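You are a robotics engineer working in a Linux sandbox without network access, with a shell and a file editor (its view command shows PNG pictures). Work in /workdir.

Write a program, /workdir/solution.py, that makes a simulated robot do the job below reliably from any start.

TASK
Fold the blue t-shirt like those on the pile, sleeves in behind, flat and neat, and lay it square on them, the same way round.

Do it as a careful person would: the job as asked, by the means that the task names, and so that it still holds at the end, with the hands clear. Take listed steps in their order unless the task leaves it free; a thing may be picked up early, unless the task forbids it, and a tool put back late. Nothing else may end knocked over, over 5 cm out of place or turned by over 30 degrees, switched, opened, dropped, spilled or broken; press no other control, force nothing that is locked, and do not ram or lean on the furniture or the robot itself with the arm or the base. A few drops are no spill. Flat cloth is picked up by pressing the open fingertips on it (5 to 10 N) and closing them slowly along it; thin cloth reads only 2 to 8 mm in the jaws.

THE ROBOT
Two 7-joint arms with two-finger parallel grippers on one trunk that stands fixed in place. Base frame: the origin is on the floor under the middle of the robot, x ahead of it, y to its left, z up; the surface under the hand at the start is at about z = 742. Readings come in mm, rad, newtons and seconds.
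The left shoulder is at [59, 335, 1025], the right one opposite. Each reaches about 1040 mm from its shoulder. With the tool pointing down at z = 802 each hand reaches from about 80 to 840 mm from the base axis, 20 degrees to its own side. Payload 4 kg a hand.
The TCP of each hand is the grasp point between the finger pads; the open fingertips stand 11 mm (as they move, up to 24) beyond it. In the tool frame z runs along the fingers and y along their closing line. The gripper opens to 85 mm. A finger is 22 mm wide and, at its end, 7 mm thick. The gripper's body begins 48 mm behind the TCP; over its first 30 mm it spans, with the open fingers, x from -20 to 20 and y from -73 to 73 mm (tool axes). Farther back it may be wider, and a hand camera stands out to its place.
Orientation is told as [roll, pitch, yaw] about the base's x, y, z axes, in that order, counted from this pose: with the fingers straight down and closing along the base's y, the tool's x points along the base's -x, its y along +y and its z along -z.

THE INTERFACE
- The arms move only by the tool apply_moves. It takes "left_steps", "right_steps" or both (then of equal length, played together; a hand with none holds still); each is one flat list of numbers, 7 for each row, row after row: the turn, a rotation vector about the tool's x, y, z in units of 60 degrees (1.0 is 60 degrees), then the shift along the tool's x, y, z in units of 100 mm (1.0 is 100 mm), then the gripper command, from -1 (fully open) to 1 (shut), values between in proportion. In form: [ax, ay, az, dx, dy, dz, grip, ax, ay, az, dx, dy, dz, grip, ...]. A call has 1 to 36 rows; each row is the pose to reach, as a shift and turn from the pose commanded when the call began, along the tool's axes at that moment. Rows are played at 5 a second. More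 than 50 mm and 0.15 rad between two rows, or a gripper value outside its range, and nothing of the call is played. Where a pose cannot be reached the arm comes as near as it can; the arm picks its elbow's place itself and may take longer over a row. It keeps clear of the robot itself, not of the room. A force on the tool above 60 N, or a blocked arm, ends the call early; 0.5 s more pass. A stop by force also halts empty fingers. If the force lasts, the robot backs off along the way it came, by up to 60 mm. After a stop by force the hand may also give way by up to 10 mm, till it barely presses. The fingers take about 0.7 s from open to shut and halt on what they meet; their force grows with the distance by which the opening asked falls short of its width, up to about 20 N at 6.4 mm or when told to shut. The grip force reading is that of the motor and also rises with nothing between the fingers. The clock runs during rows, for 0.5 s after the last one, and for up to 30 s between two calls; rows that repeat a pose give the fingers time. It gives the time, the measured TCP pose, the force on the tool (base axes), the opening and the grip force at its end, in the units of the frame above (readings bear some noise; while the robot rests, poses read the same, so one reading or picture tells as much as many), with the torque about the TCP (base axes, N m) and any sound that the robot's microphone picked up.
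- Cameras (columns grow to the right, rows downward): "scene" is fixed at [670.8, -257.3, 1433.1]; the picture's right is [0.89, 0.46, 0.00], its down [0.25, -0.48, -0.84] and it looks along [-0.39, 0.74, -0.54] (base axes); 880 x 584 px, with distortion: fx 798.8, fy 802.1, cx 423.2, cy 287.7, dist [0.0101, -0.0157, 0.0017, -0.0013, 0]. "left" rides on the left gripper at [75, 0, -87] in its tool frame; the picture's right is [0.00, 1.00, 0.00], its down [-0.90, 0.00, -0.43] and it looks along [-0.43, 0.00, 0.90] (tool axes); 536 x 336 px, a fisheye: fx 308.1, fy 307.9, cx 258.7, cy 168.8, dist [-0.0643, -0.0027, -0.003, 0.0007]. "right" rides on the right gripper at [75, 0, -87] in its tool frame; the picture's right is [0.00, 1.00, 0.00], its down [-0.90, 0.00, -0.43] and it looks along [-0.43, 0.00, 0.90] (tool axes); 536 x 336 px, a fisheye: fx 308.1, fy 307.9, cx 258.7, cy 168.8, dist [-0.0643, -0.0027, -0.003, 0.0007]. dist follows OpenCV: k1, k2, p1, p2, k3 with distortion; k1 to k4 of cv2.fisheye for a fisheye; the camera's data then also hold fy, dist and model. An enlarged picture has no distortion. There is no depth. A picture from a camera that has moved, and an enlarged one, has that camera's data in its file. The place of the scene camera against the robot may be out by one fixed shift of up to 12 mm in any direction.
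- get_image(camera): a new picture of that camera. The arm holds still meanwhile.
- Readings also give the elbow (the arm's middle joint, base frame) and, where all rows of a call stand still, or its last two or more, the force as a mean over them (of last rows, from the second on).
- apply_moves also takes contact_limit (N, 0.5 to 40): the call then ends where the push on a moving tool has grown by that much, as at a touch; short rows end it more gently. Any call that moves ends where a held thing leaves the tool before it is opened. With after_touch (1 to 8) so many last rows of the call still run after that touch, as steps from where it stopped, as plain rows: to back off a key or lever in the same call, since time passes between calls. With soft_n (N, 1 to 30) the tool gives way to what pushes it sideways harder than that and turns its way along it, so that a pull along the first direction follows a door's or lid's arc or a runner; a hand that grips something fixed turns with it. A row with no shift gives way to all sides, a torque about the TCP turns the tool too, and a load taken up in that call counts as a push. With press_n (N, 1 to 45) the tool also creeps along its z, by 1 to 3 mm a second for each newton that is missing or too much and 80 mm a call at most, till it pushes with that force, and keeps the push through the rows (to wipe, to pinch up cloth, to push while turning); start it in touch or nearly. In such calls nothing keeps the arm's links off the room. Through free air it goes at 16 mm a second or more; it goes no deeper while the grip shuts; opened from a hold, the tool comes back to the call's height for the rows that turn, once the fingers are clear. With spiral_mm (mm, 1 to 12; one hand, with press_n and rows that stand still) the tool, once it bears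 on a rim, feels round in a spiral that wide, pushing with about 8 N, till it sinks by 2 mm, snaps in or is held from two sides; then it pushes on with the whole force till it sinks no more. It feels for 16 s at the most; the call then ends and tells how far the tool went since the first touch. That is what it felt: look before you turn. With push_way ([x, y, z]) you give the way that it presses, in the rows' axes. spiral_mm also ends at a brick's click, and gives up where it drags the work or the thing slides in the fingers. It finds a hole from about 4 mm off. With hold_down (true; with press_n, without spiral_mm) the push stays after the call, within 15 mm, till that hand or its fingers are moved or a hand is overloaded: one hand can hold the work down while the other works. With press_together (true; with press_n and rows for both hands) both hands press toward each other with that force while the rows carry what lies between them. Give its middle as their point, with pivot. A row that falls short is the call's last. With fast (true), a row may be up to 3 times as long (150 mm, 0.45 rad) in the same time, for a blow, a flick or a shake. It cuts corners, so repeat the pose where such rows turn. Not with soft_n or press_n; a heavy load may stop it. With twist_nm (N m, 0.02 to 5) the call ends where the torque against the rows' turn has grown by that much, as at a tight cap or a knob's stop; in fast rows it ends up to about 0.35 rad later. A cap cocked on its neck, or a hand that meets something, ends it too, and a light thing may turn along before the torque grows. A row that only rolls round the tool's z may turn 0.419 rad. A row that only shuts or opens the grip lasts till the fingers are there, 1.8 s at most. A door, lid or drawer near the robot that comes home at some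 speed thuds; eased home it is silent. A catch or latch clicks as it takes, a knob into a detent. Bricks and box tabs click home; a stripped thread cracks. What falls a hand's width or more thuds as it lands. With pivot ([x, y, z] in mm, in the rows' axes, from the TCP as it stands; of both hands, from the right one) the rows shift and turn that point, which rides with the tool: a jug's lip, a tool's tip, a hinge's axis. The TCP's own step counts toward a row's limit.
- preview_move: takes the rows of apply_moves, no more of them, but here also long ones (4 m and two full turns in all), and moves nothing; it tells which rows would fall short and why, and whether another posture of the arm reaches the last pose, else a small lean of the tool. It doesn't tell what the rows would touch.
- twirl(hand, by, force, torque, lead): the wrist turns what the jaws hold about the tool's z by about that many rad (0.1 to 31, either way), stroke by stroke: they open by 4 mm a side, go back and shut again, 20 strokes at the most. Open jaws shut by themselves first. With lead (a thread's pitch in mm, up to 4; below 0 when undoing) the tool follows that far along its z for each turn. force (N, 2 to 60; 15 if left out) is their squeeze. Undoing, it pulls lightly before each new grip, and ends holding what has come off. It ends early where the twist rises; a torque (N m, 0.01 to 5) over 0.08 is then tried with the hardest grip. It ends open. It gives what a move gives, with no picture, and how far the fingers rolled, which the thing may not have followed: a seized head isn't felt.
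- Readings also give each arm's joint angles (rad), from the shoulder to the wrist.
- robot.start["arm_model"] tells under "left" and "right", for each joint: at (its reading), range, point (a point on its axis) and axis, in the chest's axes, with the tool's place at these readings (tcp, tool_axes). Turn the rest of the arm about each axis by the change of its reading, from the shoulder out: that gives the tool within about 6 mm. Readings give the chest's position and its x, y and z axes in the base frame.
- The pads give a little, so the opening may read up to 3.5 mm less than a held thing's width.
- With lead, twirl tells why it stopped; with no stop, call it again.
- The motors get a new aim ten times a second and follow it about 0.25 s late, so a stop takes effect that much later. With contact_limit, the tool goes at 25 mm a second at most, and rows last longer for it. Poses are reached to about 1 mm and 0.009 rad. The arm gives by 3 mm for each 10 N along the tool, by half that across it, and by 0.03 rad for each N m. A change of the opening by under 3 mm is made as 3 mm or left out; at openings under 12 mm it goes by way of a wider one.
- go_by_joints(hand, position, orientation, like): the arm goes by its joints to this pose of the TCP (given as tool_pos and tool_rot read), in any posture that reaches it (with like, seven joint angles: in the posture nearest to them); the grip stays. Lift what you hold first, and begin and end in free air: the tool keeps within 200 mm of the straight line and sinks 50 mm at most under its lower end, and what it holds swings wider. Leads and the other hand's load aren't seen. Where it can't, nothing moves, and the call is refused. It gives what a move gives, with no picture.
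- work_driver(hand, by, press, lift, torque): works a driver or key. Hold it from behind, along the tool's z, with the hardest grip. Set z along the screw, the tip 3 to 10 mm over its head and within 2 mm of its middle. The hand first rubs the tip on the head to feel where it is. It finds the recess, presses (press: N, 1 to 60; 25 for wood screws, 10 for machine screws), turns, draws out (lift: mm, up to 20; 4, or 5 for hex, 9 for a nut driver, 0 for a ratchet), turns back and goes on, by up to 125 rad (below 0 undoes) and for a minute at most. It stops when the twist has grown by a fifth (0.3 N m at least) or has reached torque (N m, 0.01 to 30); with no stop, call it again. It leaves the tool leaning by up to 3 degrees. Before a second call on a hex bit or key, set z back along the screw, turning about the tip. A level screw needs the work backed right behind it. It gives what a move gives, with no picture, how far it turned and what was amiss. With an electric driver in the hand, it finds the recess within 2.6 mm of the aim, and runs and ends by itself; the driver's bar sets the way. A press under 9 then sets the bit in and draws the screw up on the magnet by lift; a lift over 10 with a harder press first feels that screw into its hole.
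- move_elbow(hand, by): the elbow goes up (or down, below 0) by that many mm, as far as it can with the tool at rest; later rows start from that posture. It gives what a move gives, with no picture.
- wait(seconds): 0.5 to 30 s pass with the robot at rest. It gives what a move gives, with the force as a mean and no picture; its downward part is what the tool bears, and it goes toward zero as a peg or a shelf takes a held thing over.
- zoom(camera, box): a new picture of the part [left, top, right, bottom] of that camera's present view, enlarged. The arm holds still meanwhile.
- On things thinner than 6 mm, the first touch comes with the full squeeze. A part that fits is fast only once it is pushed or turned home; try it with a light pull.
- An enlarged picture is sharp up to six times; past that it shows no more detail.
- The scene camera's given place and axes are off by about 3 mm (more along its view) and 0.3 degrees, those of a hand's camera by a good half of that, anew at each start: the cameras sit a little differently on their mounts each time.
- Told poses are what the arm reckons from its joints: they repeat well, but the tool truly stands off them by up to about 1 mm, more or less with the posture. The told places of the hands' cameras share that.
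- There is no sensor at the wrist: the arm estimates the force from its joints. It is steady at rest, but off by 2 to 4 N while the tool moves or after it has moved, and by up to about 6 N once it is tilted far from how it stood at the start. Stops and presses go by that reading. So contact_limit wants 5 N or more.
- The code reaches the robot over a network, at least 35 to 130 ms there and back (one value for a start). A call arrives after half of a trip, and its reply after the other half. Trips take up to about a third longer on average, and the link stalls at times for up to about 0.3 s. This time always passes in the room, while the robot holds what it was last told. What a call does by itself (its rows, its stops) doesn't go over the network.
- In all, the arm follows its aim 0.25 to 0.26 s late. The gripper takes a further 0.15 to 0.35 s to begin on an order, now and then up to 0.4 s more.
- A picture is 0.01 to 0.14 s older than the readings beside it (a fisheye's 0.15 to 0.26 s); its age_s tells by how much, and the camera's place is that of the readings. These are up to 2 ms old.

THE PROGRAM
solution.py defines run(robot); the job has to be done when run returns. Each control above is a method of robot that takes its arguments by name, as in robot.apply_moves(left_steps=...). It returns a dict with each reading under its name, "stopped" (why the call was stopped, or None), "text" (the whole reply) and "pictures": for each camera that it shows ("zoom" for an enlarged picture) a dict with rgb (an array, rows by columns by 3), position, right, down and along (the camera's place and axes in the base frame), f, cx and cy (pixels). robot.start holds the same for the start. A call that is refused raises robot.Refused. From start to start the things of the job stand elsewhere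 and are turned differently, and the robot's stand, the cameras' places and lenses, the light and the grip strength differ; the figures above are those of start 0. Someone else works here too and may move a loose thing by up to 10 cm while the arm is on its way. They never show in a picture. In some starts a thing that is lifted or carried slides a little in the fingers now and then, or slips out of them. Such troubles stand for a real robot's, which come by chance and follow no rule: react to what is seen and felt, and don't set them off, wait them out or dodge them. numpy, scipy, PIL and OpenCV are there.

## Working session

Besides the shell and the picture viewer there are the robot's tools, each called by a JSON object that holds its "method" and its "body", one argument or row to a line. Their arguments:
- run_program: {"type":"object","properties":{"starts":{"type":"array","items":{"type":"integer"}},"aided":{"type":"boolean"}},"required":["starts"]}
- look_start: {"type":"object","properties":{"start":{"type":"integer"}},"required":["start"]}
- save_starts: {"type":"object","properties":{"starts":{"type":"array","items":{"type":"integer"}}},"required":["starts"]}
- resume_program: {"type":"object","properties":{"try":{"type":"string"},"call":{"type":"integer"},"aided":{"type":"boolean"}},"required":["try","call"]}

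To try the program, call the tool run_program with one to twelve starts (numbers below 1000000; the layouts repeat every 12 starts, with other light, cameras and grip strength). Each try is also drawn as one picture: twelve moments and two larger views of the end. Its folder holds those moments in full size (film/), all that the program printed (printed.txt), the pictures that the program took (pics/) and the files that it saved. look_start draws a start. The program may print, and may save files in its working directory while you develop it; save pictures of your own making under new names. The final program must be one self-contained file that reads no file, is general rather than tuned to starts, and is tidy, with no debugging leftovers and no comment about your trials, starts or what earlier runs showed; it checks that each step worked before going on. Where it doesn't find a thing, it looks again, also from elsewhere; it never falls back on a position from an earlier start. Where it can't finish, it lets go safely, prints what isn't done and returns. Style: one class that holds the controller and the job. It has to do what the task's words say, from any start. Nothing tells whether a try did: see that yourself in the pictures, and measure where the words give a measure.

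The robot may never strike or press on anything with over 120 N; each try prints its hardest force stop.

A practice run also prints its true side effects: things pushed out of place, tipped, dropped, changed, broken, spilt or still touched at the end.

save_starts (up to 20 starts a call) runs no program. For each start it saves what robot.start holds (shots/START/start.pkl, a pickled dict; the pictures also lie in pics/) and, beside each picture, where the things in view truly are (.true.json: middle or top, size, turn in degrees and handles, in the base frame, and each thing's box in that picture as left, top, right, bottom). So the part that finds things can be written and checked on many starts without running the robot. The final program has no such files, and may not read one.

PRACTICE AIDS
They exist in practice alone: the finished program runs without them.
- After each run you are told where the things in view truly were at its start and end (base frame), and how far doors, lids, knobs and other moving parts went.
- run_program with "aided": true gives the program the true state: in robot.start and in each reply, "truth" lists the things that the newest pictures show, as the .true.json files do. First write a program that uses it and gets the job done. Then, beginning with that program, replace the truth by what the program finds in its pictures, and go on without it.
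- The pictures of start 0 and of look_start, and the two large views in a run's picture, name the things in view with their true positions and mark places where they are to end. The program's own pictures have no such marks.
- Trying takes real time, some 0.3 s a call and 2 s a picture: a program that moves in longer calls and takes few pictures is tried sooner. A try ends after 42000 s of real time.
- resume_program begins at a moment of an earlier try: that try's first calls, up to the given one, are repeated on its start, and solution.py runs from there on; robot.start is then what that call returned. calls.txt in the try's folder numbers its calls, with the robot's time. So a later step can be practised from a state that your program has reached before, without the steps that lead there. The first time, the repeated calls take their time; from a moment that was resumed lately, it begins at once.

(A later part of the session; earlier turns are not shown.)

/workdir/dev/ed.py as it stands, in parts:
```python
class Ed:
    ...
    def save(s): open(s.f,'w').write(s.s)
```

```bash
cd /workdir; ls runs/013_start121/pics | grep png | tr '\n' ' '; sed -E 's/ e\[[^]]*\] q\[[^]]*\]//g' runs/013_start121/log.txt | grep -v "85\] F.*85\] F" | cut -c1-330 | tail -78
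```

```text
138_left.png 143_left.png 147_right.png 150_left.png 153_right.png 157_right.png 160_right.png 163_right.png 166_left.png 174_scene.png 176_scene.png 178_scene.png 180_scene.png 182_scene.png 184_scene.png 186_scene.png 190_left.png 193_right.png 197_right.png 205_right.png 208_left.png 211_right.png 214_right.png 223_scene.png 225_scene.png 227_scene.png 229_scene.png 231_scene.png 233_scene.png 235_scene.png 237_scene.png 239_scene.png 241_scene.png 243_scene.png 247_right.png 250_right.png 258_right.png [93 t=233.2] hem [725, -81] -176.5 [18, -234] 1.9
[93 t=233.2] > halve mask [725, -81] -176.5 [18, -234]
[93 t=233.2] halving cost 63.9
[93 t=233.2] plan 175.0 842.5 -1142.5 352.5 -87.5 [[595, -2], -50]
[93 t=233.2] > pinch {'l': [384, 113, 742, -87, 0, 0], 'r': [417, -313, 742, 93, 0, 0]} gap=36
[100 t=236.9]   mv l[384,113,784,-87,0,0,36] F-0,0,-1 w36.3 r[417,-313,784,93,0,0,36] F0,-1,0 w35.9  
[128 t=239.4]   mv l[384,113,754,-87,0,0,36] F-1,-0,0 w36.3 r[417,-313,754,93,0,0,36] F1,-1,-2 w35.9  
[143 t=240.4]   mv l[384,113,740,-87,0,0,36] F-1,2,14 w36.6 r[417,-313,740,93,0,0,36] F0,-2,8 w35.9  
[395 t=247.1]   mv l[384,113,750,-87,0,0,0] F0,-0,-0 w3.7 r[417,-313,750,93,0,0,0] F1,1,-0 w3.3  
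[476 t=249.5]   mv l[358,280,1212,-87,0,0,0] F1,-1,-1 w3.7 r[392,-156,1212,93,1,0,0] F0,0,-2 w3.3  
[476 t=249.5]   scene
[480 t=249.5] > lay_down [337, 305] [595, -2] 370.0 437.4 -50
[505 t=250.8]   mv l[414,355,1185,-105,0,0,0] F-1,-1,-1 w3.7 r[311,-70,1185,75,-6,0,0] F2,-1,-1 w3.3  
[505 t=250.8]   scene
[536 t=252.3]   mv l[465,409,1159,-123,0,0,0] F-1,0,-1 w3.7 r[234,38,1159,57,0,0,0] F1,1,-2 w3.3  
[536 t=252.3]   scene
[567 t=253.8]   mv l[505,445,1132,-141,0,0,0] F-2,-1,-1 w3.3 r[170,164,1132,39,0,0,0] F2,-0,-1 w3.3  
[567 t=253.8]   scene
[588 t=254.8]   mv l[530,415,1073,-141,0,0,0] F-2,1,0 w3.3 r[195,133,1073,39,0,0,0] F1,-1,-1 w3.3  
[588 t=254.8]   scene
[655 t=257.6]   mv l[727,180,782,-141,0,0,0] F-0,-0,-1 w3.7 r[392,-101,782,39,0,0,0] F2,-0,2 w3.3  
[655 t=257.6]   scene
[690 t=258.7]   mv l[763,138,752,-141,4,-1,0] F-2,1,3 w3.7 r[427,-143,752,39,0,0,0] F0,0,2 w3.3  
[690 t=258.7]   scene
[752 t=261.9]   mv l[779,119,892,-141,4,-1,26] F-1,0,1 w26.3 r[444,-162,892,39,0,0,26] F0,-0,0 w25.9  
[765 t=266.7]   truth {'corners': [[778, 154, 756], [631, 370, 750], [230, -7, 755], [428, -161, 758]], 'top_z': 771, 'own_corners': [[241, 51, 751], [577, 363, 729], [676, 289, 743], [278, 17, 747]], 'neck': [382, 262, 744]}
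[774 t=269.7] see 2 area 171 ring True [[499, 120], 131.9]
[774 t=269.7] halved 1.4 -166.3 3.1 -0.6 196.0 [-165.5, 168.2]
[785 t=274.4] pile [436, -743] -10.6 [348, 269] 775.0
[785 t=274.4] > push_pile [90, 420, 15]
[791 t=277.3]   mv r[403,-920,790,-101,2,10,85] F1,-0,2 w85.1  
[798 t=280.4]   mv r[403,-920,748,-101,2,10,85] F1,-0,-2 w85.1  
[823 t=285.8]   mv r[472,-493,748,-86,-1,10,85] F-1,0,0 w85.1  
[826 t=286.9]   mv r[472,-493,935,-86,-1,10,85] F1,-0,-1 w85.1  
[838 t=290.0] pile [452, -314] 5.9 [348, 269] 775.0
[855 t=295.4] see 3 area 171 ring True [[499, 120], 132.0]
[855 t=295.4] halved 1.5 -166.0 2.4 -0.7 196.2 [-165.2, 168.5]
[865 t=298.8] pile [451, -314] 6.5 [348, 269] 775.0
[865 t=298.8] > fold_onto_pile [[[503, -77], 131.3], [[341, 107], 131.3]] 361.2
[865 t=298.8] > pinch {'r': [503, -77, 744, 131, -8, 9], 'l': [341, 107, 744, -49, 8, -9]} 54 force=11
[876 t=302.8]   mv l[341,107,786,-49,8,-9,54] F-2,1,-1 w54.4 r[503,-77,786,131,-8,9,54] F0,1,0 w54.0  
[901 t=304.6]   mv l[341,107,756,-49,8,-9,54] F-1,-0,1 w54.4 r[503,-77,756,131,-8,9,54] F0,-2,0 w54.0  
[953 t=306.2]   mv l[341,107,742,-49,8,-9,54] F-3,2,21 w52.2 r[503,-77,742,131,-8,9,54] F-1,-2,7 w54.4  
[988 t=307.1]   mv l[341,107,746,-49,8,-9,54] F-1,1,11 w51.4 r[503,-77,741,131,-8,9,54] F-1,-2,8 w54.4  
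[1017 t=307.9]   mv r[503,-77,740,131,-8,9,54] F-2,-2,9 w54.4  
[1317 t=314.8]   mv l[341,107,756,-49,8,-9,0] F-2,1,-0 w7.0 r[503,-77,750,131,-8,9,0] F-1,2,-0 w5.5  
[1361 t=316.2]   mv l[341,107,812,-49,8,-9,0] F0,0,-1 w7.0 r[503,-77,812,131,-8,9,0] F0,0,-1 w5.5  
[1361 t=316.2]   scene
[1438 t=318.8]   mv l[437,195,1265,-49,10,-4,0] F-1,-1,-2 w6.7 r[603,6,1265,131,26,16,0] F1,1,-2 w5.2  
[1438 t=318.8]   scene
[1484 t=320.4]   mv l[460,163,1265,-74,11,-5,0] F-0,0,-0 w6.7 r[529,-74,1265,106,15,8,0] F1,2,0 w5.2  
[1484 t=320.4]   scene
[1534 t=322.3]   mv l[487,111,1265,-99,12,-6,0] F-1,-1,-2 w6.7 r[450,-135,1265,81,11,5,0] F1,0,-1 w5.2  
[1534 t=322.3]   scene
[1572 t=323.6]   mv l[512,36,1265,-124,15,-10,0] F-0,-0,-1 w6.3 r[374,-172,1265,56,9,4,0] F1,-0,-1 w5.2  
[1572 t=323.6]   scene
[1639 t=325.5]   mv l[524,-59,1265,-149,20,-17,0] F-2,-0,-1 w6.3 r[310,-190,1265,31,9,5,0] F2,-2,-2 w5.2  
[1639 t=325.5]   scene
[1717 t=327.7]   mv l[517,-166,1250,-173,22,-24,0] F-2,0,0 w6.3 r[266,-195,1250,7,7,4,0] F0,1,-2 w5.2  
[1717 t=327.7]   scene
[1788 t=329.8]   mv l[537,-339,1160,-173,24,-34,0] F-1,0,0 w6.3 r[286,-368,1160,7,-6,6,0] F-1,1,-3 w5.2  
[1788 t=329.8]   scene
[1864 t=331.9]   mv l[549,-442,1040,-173,26,-41,0] F-3,-0,-0 w6.3 r[298,-471,1040,7,-18,12,0] F0,0,0 w5.2  
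[1864 t=331.9]   scene
[1936 t=334.1]   mv l[533,-304,914,-173,12,-16,0] F-1,-1,-0 w5.9 r[282,-333,914,7,-12,18,0] F2,-1,1 w5.2  
[1936 t=334.1]   scene
[2003 t=336.0]   mv l[520,-188,801,-173,0,0,0] F-1,-1,0 w5.9 r[269,-217,801,7,-5,-3,0] F1,0,0 w5.2  
[2003 t=336.0]   scene
[2160 t=338.3]   mv l[517,-164,941,-173,0,0,26] F-1,-0,-0 w25.9 r[266,-192,941,7,-5,-3,26] F1,-0,0 w26.3  
[2176 t=342.8]   truth {'corners': [[621, -415, 805], [589, -157, 797], [257, -212, 789], [290, -426, 824]], 'top_z': 837, 'own_corners': [[562, -289, 784], [569, -326, 783], [491, -255, 782], [510, -379, 793]], 'neck': [611, -289, 783]}
[2184 t=345.8] inspect 808.0 [-18, 3] [4, 11] [[-12, 21], 0.6]
[2184 t=345.8] plan 175.0 842.5 -1142.5 352.5 -87.5 None
[2184 t=345.8] > push_pile [270, 420, -15]
[2196 t=352.1]   mv r[431,-135,748,-83,1,-10,85] F1,1,-1 w85.1  
[2323 t=357.5]   mv r[469,-566,748,-98,-1,-10,85] F2,1,-2 w85.1  
[2334 t=358.8]   mv r[469,-566,935,-98,-1,-10,85] F3,-1,-1 w85.1  
[2342 t=362.3]   truth {'corners': [[617, -619, 797], [282, -588, 790], [261, -804, 823], [583, -876, 805]], 'top_z': 836, 'own_corners': [[558, -739, 784], [555, -777, 783], [497, -689, 782], [485, -813, 793]], 'neck': [607, -752, 783]}
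[2342 t=362.3] pile [450, -731] -6.7 [348, 269] 775.0
```

View /workdir/runs/013_start121/film.png

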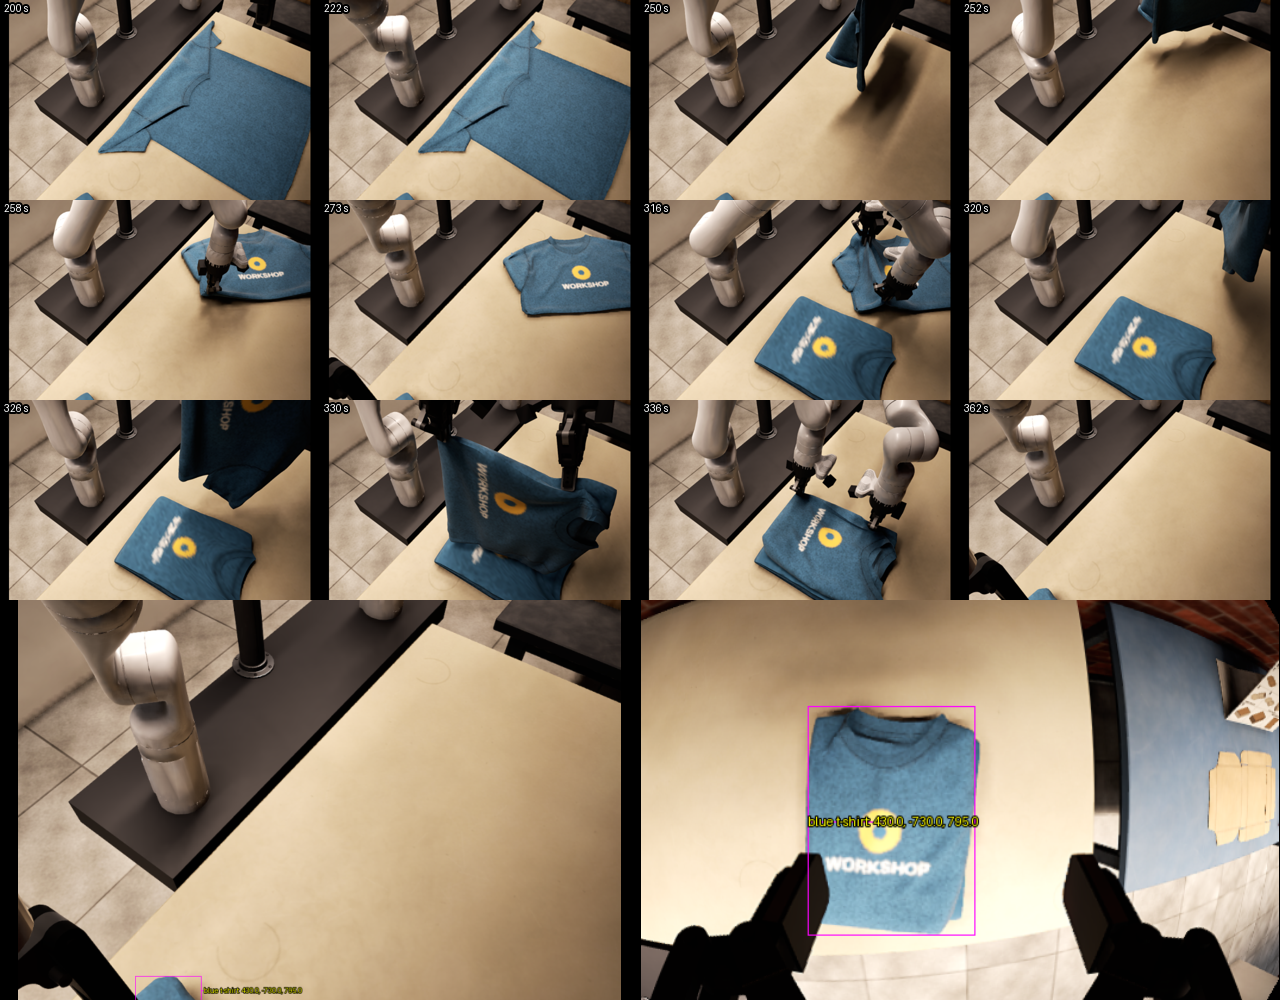

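```bash
cd /workdir; cp dev/core.py dev/core_v3b.py; python3 -c "
from PIL import Image
R='runs/013_start121/pics/'
W=Image.new('RGB',(1760,1168))
for i,(f,b) in enumerate([('237',(60,40,660,440)),('239',(60,184,660,584)),('241',(60,184,660,584)),('243',(60,184,660,584))]):
    W.paste(Image.open(R+f+'_scene.png').convert('RGB').crop((40,80,800,584)).resize((880,584),Image.LANCZOS),((i%2)*880,(i//2)*584))
W.save('v/a.png')
W=Image.new('RGB',(1608,1008))
for i,f in enumerate(['214_right','247_right','250_right','258_right']):
    W.paste(Image.open(R+f+'.png').convert('RGB').crop((100,30,436,290)).resize((804,622),Image.LANCZOS).crop((0,0,804,622)).resize((652,504)),((i%2)*804,(i//2)*504))
W.save('v/b.png')"
```

```text
(no output)
```

View /workdir/v/a.png

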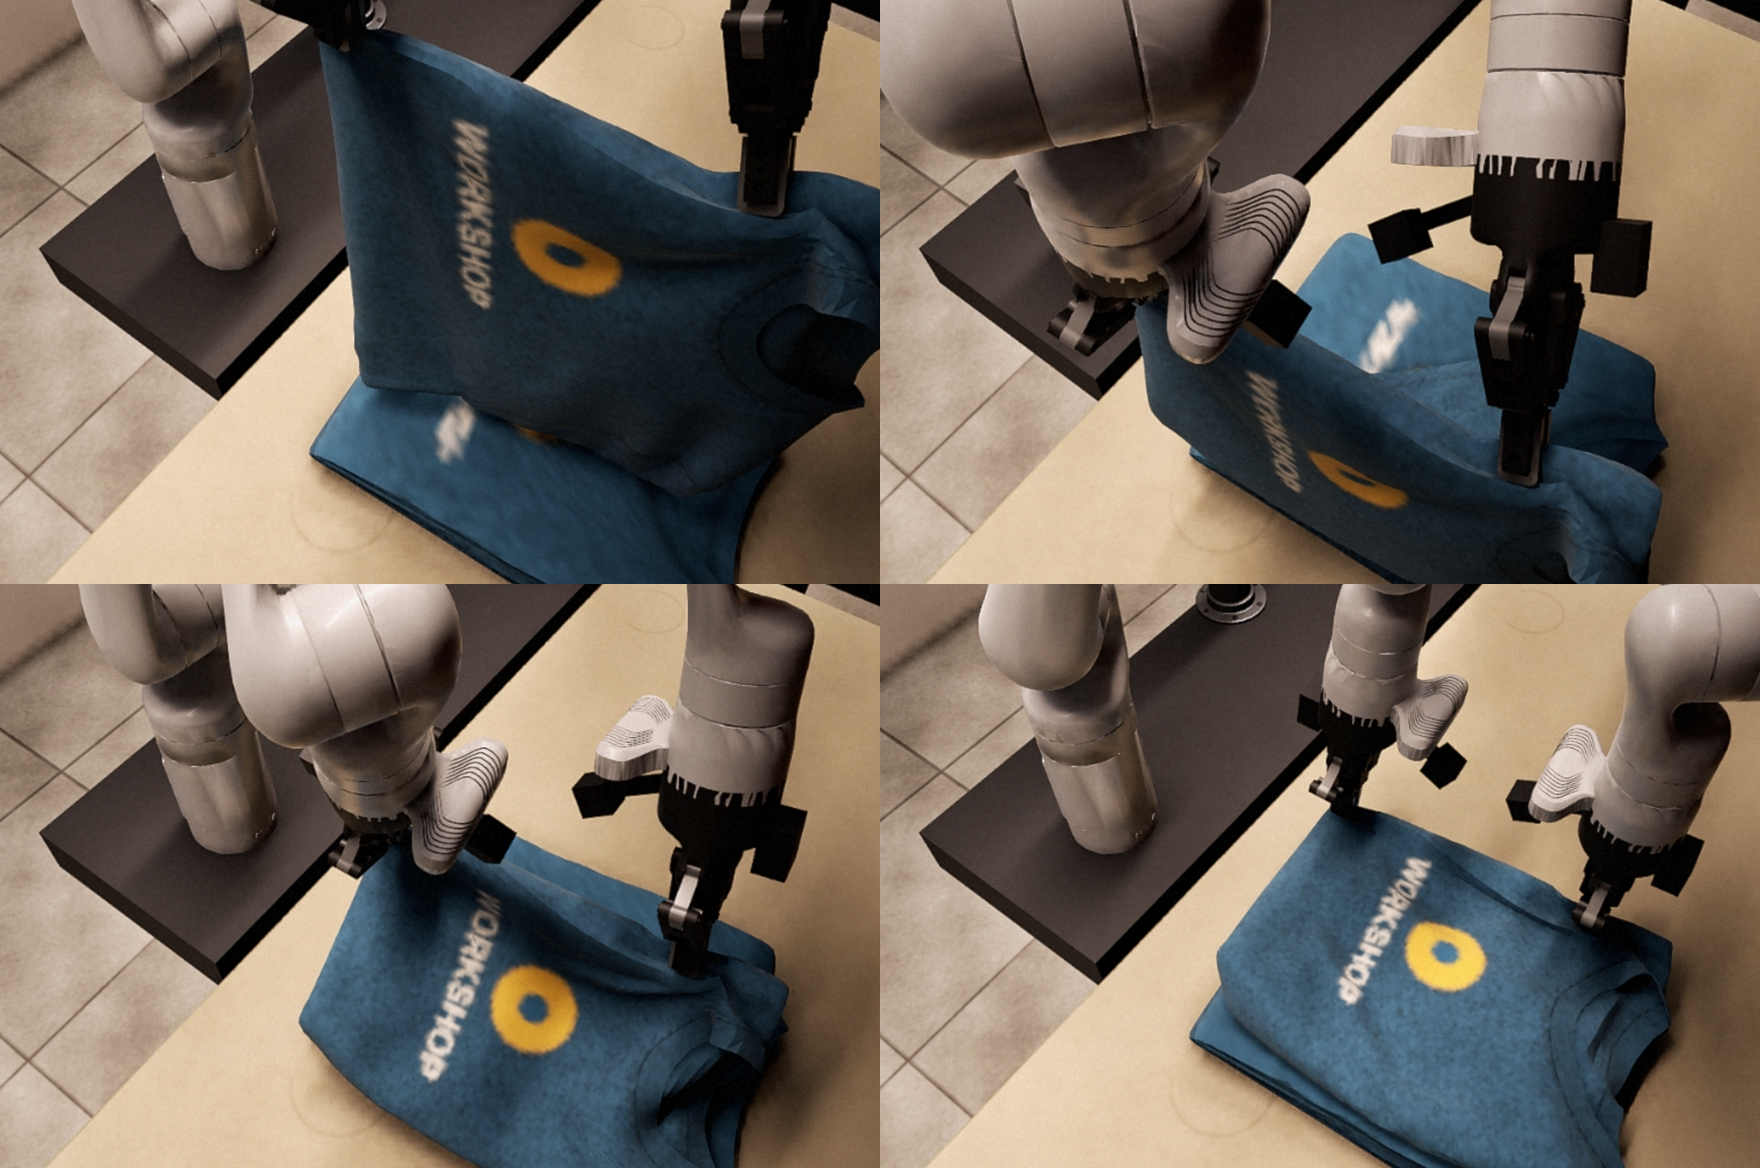

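View /workdir/v/b.png

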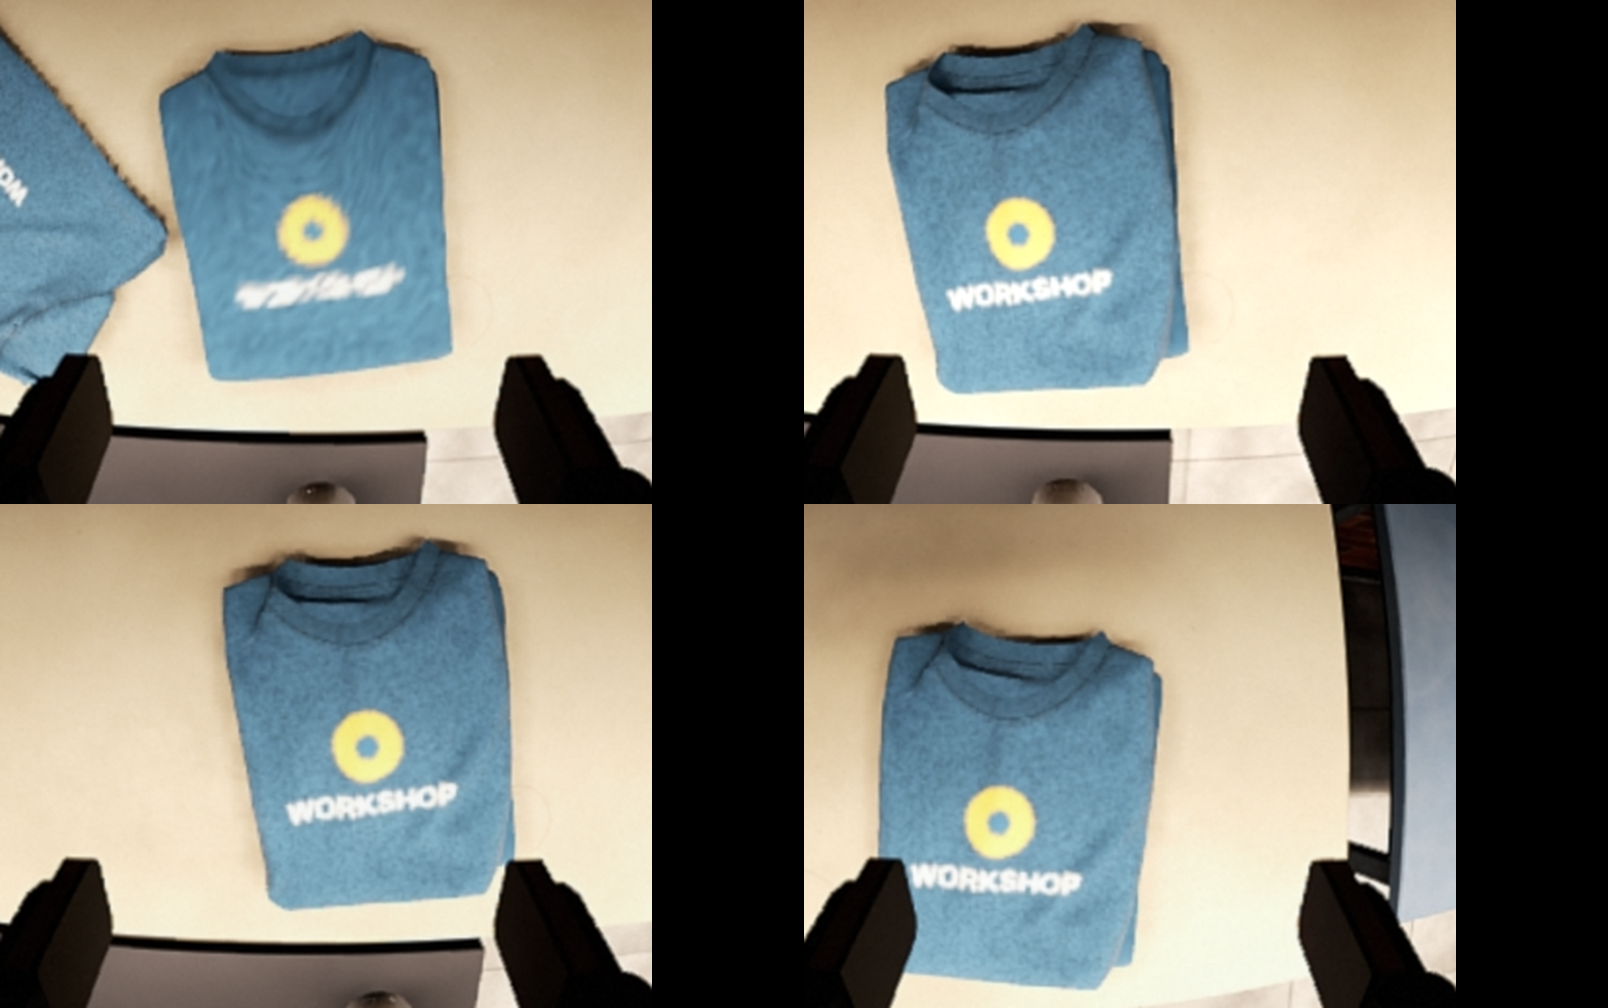

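```bash
cd /workdir; cat dev/cloth.py | cut -c1-240; sed -n 1,34p dev/sim.py | cut -c1-260
```

```text
import numpy as np, cv2
from scipy.spatial import Delaunay
from jit import Jit
SRC = '''
def broad():
    for i in range(N):
        q = X[i] * 0.04 + 200.0
        k = (int(q.x) * 7919 + int(q.y) * 613 + int(q.z) * 37) & 16383
        CELL[i] = k
        HEAD[k] = -1
    for i in range(N):
        k = CELL[i]
        NEXT[i] = HEAD[k]
        HEAD[k] = i
    NP = 0
    for t in range(NT):
        a = T[t * 3]; b = T[t * 3 + 1]; c = T[t * 3 + 2]
        xa = X[a]; xb = X[b]; xc = X[c]; m = (xa + xb + xc) * 0.33333; vm = (V[a] + V[b] + V[c]) * 0.33333; um = (U[a] + U[b] + U[c]) * 0.33333
        n = cross(xb - xa, xc - xa); n = n / sqrt(dot(n, n) + 1e-6)
        lo = (min(min(xa, xb), xc) - H - 4.0) * 0.04 + 200.0; hi = (max(max(xa, xb), xc) + H + 4.0) * 0.04 + 201.0
        START[t] = NP
        if dot(hi - lo, hi - lo) < 80.0:
          for ix in range(int(lo.x), int(hi.x)):
            for iy in range(int(lo.y), int(hi.y)):
                for iz in range(int(lo.z), int(hi.z)):
                    k = (ix * 7919 + iy * 613 + iz * 37) & 16383
                    i = HEAD[k]
                    while i >= 0:
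                        d = U[i] - um
                        if dot(d, d) > EXCL:
                            d = X[i] - m; dv = V[i] - vm; mar = H + 0.7 + sqrt(dot(dv, dv)) * TB
                            if dot(d, d) < (RT[t] + mar * 0.7) * (RT[t] + mar * 0.7) and abs(dot(d, n)) < mar and NP < 60000:
                                PAIR[NP] = i; NP += 1
                        i = NEXT[i]
    START[NT] = NP
    for i in range(N):
        HEAD[CELL[i]] = -1
def collide():
    for t in range(NT):
        if START[t + 1] > START[t]:
            a = T[t * 3]; b = T[t * 3 + 1]; c = T[t * 3 + 2]
            xa = X[a]; e1 = X[b] - xa; e2 = X[c] - xa; n = cross(e1, e2); r = 1.0 / (dot(n, n) + 1.0)
            g1 = cross(e2, n) * r; g2 = cross(n, e1) * r
            for k in range(START[t], START[t + 1]):
                i = PAIR[k]; d = X[i] - xa
                wb = max(dot(d, g1), 0.0); wc = max(dot(d, g2), 0.0); r = 1.0 / max(wb + wc, 1.0); wb = wb * r; wc = wc * r
                d = d - e1 * wb - e2 * wc; l = dot(d, d)
                if l < H * H:
                    wa = 1.0 - wb - wc; l = sqrt(l) + 1e-4; d = d / l; pen = min((H - l) * KC, 0.25)
                    dv = X[i] - P[i] - (X[a] - P[a]) * wa - (X[b] - P[b]) * wb - (X[c] - P[c]) * wc
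                    vn = dot(dv, d); dv = dv - d * vn; pen = max(pen - vn * 0.3, 0.0)
                    d = (d * pen - dv * min(0.7, MUC * pen / (sqrt(dot(dv, dv)) + 1e-6))) / (1.0 + wa * wa + wb * wb + wc * wc)
                    X[i] += d; X[a] -= d * wa; X[b] -= d * wb; X[c] -= d * wc
def step():
    for it in range(NS):
        if (it & 3) == 0:
            for i in range(N):
                F[i] = G - V[i] * DRAG
            for k in range(NB):
                a = B[k * 4]; b = B[k * 4 + 1]; c = B[k * 4 + 2]; i = B[k * 4 + 3]; q = BW[k]
                wa = q.x; wb = q.y; wc = q.z; r = q.w; xa = X[a]; vm = V[a]
                d = ((X[b] - xa) * wb + (X[c] - xa) * wc + (X[i] - xa) * r) * KB + ((V[b] - vm) * wb + (V[c] - vm) * wc + (V[i] - vm) * r) * KD
                F[a] -= d * wa; F[b] -= d * wb; F[c] -= d * wc; F[i] -= d * r
        if (it & 15) == 0:
            broad()
        for i in range(N):
            q = X[i]; P[i] = q; X[i] = q + (V[i] + F[i] * DT) * DT
        for k in range(NE):
            a = E[k * 2]; b = E[k * 2 + 1]; xa = X[a]; xb = X[b]; d = xb - xa
            r = 0.5 - 0.5 * EL[k] / sqrt(dot(d, d) + 1e-6)
            d = d * max(r * KS, r * KCOMP)
            X[a] = xa + d; X[b] = xb - d
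        collide()
        for k in range(NA):
            i = AI[k]; q = AP[k] + AV[k] * (it + 1); d = q - X[i]; AF[k] += d; X[i] = q
        for i in range(N):
            q = X[i]; pen = H * 0.4 - q.z
            if pen > 0.0 and pen < 40.0 and q.x > TLO.x and q.y > TLO.y and q.x < THI.x and q.y < THI.y:
                n = EZ; l = pen
                if q.x - TLO.x < l:
                    l = q.x - TLO.x; n = EX * -1.0
                if q.y - TLO.y < l:
                    l = q.y - TLO.y; n = EY * -1.0
                if THI.y - q.y < l:
                    l = THI.y - q.y; n = EY
                if THI.x - q.x < l:
                    l = THI.x - q.x; n = EX
                l = min(l, 0.6); dv = q - P[i]; dv = dv - n * dot(dv, n)
                q = q + n * l - dv * min(1.0, MUT * l / (sqrt(dot(dv, dv)) + 1e-7))
            pen += BH
            if pen > 0.0:
                d = q - BC; wa = dot(d, BU); wb = dot(d, BV); wc = BL - abs(wa); r = BWD - abs(wb)
                if wc > 0.0 and r > 0.0:
                    n = EZ
                    if wc < pen:
                        pen = wc; n = BU * (wa / abs(wa))
                    if r < pen:
                        pen = r; n = BV * (wb / abs(wb))
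                    pen = min(pen, 0.5); dv = q - P[i] - BD; dv = dv - n * dot(dv, n)
                    q = q + n * pen - dv * min(1.0, MUC * pen / (sqrt(dot(dv, dv)) + 1e-7))
            if q.z < -740.0:
                q = P[i]
            X[i] = q; V[i] = (q - P[i]) * IDT
        BC += BD
def raster():
    for t in range(RN):
        xa = RP[t * 3]; e1 = RP[t * 3 + 1] - xa; e2 = RP[t * 3 + 2] - xa
        r = e1.x * e2.y - e1.y * e2.x
        lo = max(xa + min(min(e1, e2), 0.0), 0.0); hi = min(xa + max(max(e1, e2), 0.0) + 1.0, SIZE)
        if abs(r) > 1e-6:
            for iy in range(int(lo.y), int(hi.y)):
                for ix in range(int(lo.x), int(hi.x)):
                    wa = ix - xa.x; l = iy - xa.y; wb = (wa * e2.y - l * e2.x) / r; wc = (e1.x * l - e1.y * wa) / r
                    if wb > -0.001 and wc > -0.001 and wb + wc < 1.001:
                        l = (xa + e1 * wb + e2 * wc).z; k = iy * 536 + ix
                        if l < ZB[k]:
                            ZB[k] = l; RO[k] = RA[t * 3] * (1.0 - wb - wc) + RA[t * 3 + 1] * wb + RA[t * 3 + 2] * wc
'''
HALF = [(0, 0), (230, 0), (235, 400), (285, 392), (372, 507), (210, 605), (95, 655), (76, 675), (42, 660), (0, 657)]
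def mesh(sp=18.0):
    out = np.array(HALF + [(-x, y) for x, y in HALF[-2:0:-1]], float); pts = []
    for a, b in zip(out, np.roll(out, -1, 0)):
        n = max(1, round(np.linalg.norm(b - a) / sp)); pts += [a + (b - a) * i / n for i in range(n)]
    c = out.astype(np.float32); rng = np.random.default_rng(0); nb = len(pts)
    for j in range(1, 50):
        for i in range(-25, 26):
            p = ((i + j % 2 / 2) * sp, j * sp * .866)
            if cv2.pointPolygonTest(c, p, True) > .55 * sp: pts.append(np.array(p) + rng.normal(0, .8, 2))
    U = np.array(pts)
    for it in range(3):
        T = Delaunay(U).simplices; T = T[[cv2.pointPolygonTest(c, tuple(U[t].mean(0)), True) > 1 for t in T]]
        if it < 2:
            S = np.zeros_like(U); n = np.zeros(len(U))
            for k in range(3): np.add.at(S, T[:, k], U[T].sum(1) - U[T[:, k]]); np.add.at(n, T[:, k], 2)
            U[nb:] = .6 * U[nb:] + .4 * (S / n[:, None])[nb:]
    return U, T[np.argsort(U[T].mean(1) @ [1, 40])]
class Cloth(Jit):
    def __init__(s, sp=18.0, KB=12000., KD=12., MUC=.8, MUT=.7, H=5., KCOMP=.03, DRAG=.6):
        super().__init__(1 << 24); U, T = mesh(sp); s.uv, s.tri = U, T; N = len(U); ed = {}
        for t in T:
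            for k in range(3): ed.setdefault(tuple(sorted((t[k], t[(k + 1) % 3]))), []).append(t[(k + 2) % 3])
        def colour(L):
            groups = []
            for e in L:
                for g, used in groups:
                    if not used & set(e): g.append(e); used |= set(e); break
                else: groups.append(([e], set(e)))
            return np.array([e for g, _ in groups for e in g])
        E = colour(list(ed)); B = colour([(*e, *o) for e, o in ed.items() if len(o) == 2])
        W = np.array([np.linalg.svd(np.c_[U[b], np.ones(4)].T)[2][-1] for b in B])
        for k in "XPVFU": s.array(k, "v", N)
        for k, kind, n in (("CELL", "i", N), ("NEXT", "i", N), ("HEAD", "i", 16384), ("T", "i", T.size), ("START", "i", len(T) + 1), ("PAIR", "i", 60001), ("RT", "f", len(T)), ("B", "i", B.size), ("BW", "v", len(B)), ("E", "i", E.size), ("E
                           ("AI", "i", 200), ("AP", "v", 200), ("AV", "v", 200), ("AF", "v", 200), ("RP", "v", 15000), ("RA", "v", 15000), ("RO", "v", 536 * 336), ("ZB", "f", 536 * 336)): s.array(k, kind, n)
        s.HEAD[:] = -1; s.U[:, :2] = U; s.T[:] = T.ravel(); s.B[:] = B.ravel(); s.BW[:] = W; s.E[:] = E.ravel(); s.EL[:] = np.linalg.norm(U[E[:, 0]] - U[E[:, 1]], axis=1)
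        s.RT[:] = np.linalg.norm(U[T] - U[T].mean(1)[:, None], axis=2).max(1); s.dt = dt = 1 / 1600
        s.set(N=N, NT=len(T), NB=len(B), NE=len(E), NA=0, NS=32, RN=0, DT=dt, IDT=1 / dt, H=H, TB=16 * dt, EXCL=(.95 * sp) ** 2, KC=.15, KS=1., KCOMP=KCOMP, KB=KB, KD=KD, MUC=MUC, MUT=MUT, DRAG=DRAG, G=[0, 0, -9810.],
              XY=[1., 1, 0], EZ=[0, 0, 1.], EX=[1., 0, 0], EY=[0, 1., 0], TLO=[0., -2000, 0], THI=[2000., 2000, 0], BH=40., BC=[5000., 0, 0], BU=[1., 0, 0], BV=[0, 1., 0], BL=188., BWD=145., BD=[0., 0, 0], SIZE=[536., 336, 0])
        s.compile(SRC)
        s.key = [int(np.argmin(np.linalg.norm(U - p, axis=1))) for p in ((-230, 0), (230, 0), (372, 507), (-372, 507), (0, 657))]
    def advance(s, idx=(), target=None):
        """20 ms; idx vertices go to target (z from the table)"""
        n = len(idx); s.set(NA=n)
        if n: s.AI[:n] = idx; s.AP[:n] = s.X[idx]; s.AV[:n, :3] = (target - s.X[idx, :3]) / 32; s.AF[:n] = 0
        s.step()
        return -s.AF[:n, :3] / 32 / s.dt ** 2 * .16e-3 / len(s.uv)
    def draw(s, tris, attrs):
        n = len(tris); s.RP[:3 * n, :3] = tris.reshape(-1, 3); s.RA[:3 * n] = attrs.reshape(-1, 4); s.set(RN=n); s.ZB[:] = 1e9; s.RO[:] = 0; s.raster()
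        return s.RO.reshape(336, 536, 4), s.ZB.reshape(336, 536)
"""local stand-in for the robot: python3 dev/sim.py START... [k=v]"""
import sys, os, pickle, json, time, runpy, numpy as np, cv2
sys.path.insert(0, '/workdir/dev')
from scipy.spatial.transform import Rotation as Rot
from kin import Arm
from cloth import Cloth, HALF
from cam import project
cv2.setNumThreads(1)
D = np.diag([-1., 1, -1]); HS = ("left", "right"); TZ = 742.
LAY = [(-300,225,530,30,-83,573,462),(-1160,180,437,-744,-100,438,-415),(-650,180,428,-248,-84,411,185),(-250,225,549,146,-110,512,587),(-850,270,626,-512,-110,495,-110),(-250,230,579,155,-91,557,566),(-700,330,556,-334,-88,585,144),(-860,180,518,-572,-72,421,
PILE = np.array([(-136,-175),(136,-175),(136,153),(88,161),(72,175),(0,163),(-72,175),(-88,161),(-136,153)], float)
def ext(w): return 11 + np.sqrt(57.15 ** 2 - (w / 2 - 5) ** 2) - 43.4
def segd(a, b, c, d):
    t = np.linspace(0, 1, 9)[:, None]; return np.linalg.norm((a + t * (b - a))[:, None] - (c + t * (d - c))[None], axis=2).min()
def paint(u, v):
    r = np.hypot(u, v); return np.where(((r < 36) & (r > 11))[..., None], [225, 195, 70], np.where(((abs(u) < 88) & (abs(v + 62) < 11) & (np.sin(u / 3.2) > -.5))[..., None], [200, 200, 210], [50, 95, 138]))
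class Sim:
    class Refused(Exception): pass
    def __init__(s, n, slip=0., move=0., pics=1, limit=400., dense=0, flat=0, **kw):
        s.limit = limit; s.rec = 1; s.track = []; s.grasps = []; s.dense = dense
        s.n = n; s.rng = rng = np.random.default_rng(n); s.slip, s.move, s.save = slip, move, pics
        s.d = d = pickle.load(open(f'/workdir/shots/{n % 12}/start.pkl', 'rb')); y0, x0, px, py, yaw, hx, hy = LAY[n % 12]
        s.lo, s.hi = np.array([x0, y0]), np.array([x0 + 750, y0 + 1500]); s.pile = np.array([px, py, np.radians(yaw + 90)]); s.pile0 = s.pile.copy()
        s.c = c = Cloth(**{"KB": float(rng.choice([2000, 4000, 7000])), "KD": 8., **kw}); c.set(TLO=[*s.lo, 0.], THI=[*s.hi, 0.])
        s.arm = {h: Arm(d["arm_model"][h], np.array(d["chest position"])) for h in HS}
        s.q = {h: np.array(d[h + "_joint angles"]) for h in HS}; s.cmd = {h: s.arm[h].fk(s.q[h])[:2] for h in HS}
        s.p = {h: s.cmd[h][0].copy() for h in HS}; s.R = {h: s.cmd[h][1] for h in HS}; s.w = {h: 85. for h in HS}; s.wc = dict(s.w); s.F = {h: np.zeros(3) for h in HS}; s.Fc = {h: 0. for h in HS}
        s.att = {h: None for h in HS}; s.err = {h: np.zeros(3) for h in HS}; s.t = s.awake = 0.; s.still = 0; s.k = 0; s.warned = {}; s.maxF = 0; s.film = []
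        s.camerr = {h: (rng.normal(0, 1.2, 3), Rot.from_rotvec(rng.normal(0, .002, 3)).as_matrix()) for h in HS}
        s.heap(hx, hy)
        if flat:
            a = (flat - 1) * np.pi + rng.normal(0, .08); U = c.uv.copy(); over = U[:, 1] > 507; U[over, 1] = 1014 - U[over, 1]; y = {1: -100, 9: -100, 7: 50, 4: 110, 10: 300, 6: 240, 2: 340, 8: 240}.get(n % 12, 500)
            c.X[:, :2] = Rot.from_rotvec([0, 0, a]).apply(np.c_[U[:, 1] - 253, -U[:, 0], U[:, 0] * 0])[:, :2] + [x0 + 310, y]; c.X[:, 2] = 2 + over * 6 * (1 if flat == 2 else -.3) + (flat == 1) * 4
            if py > 0: s.pile += [40, -120 - py, np.radians(24)]
```

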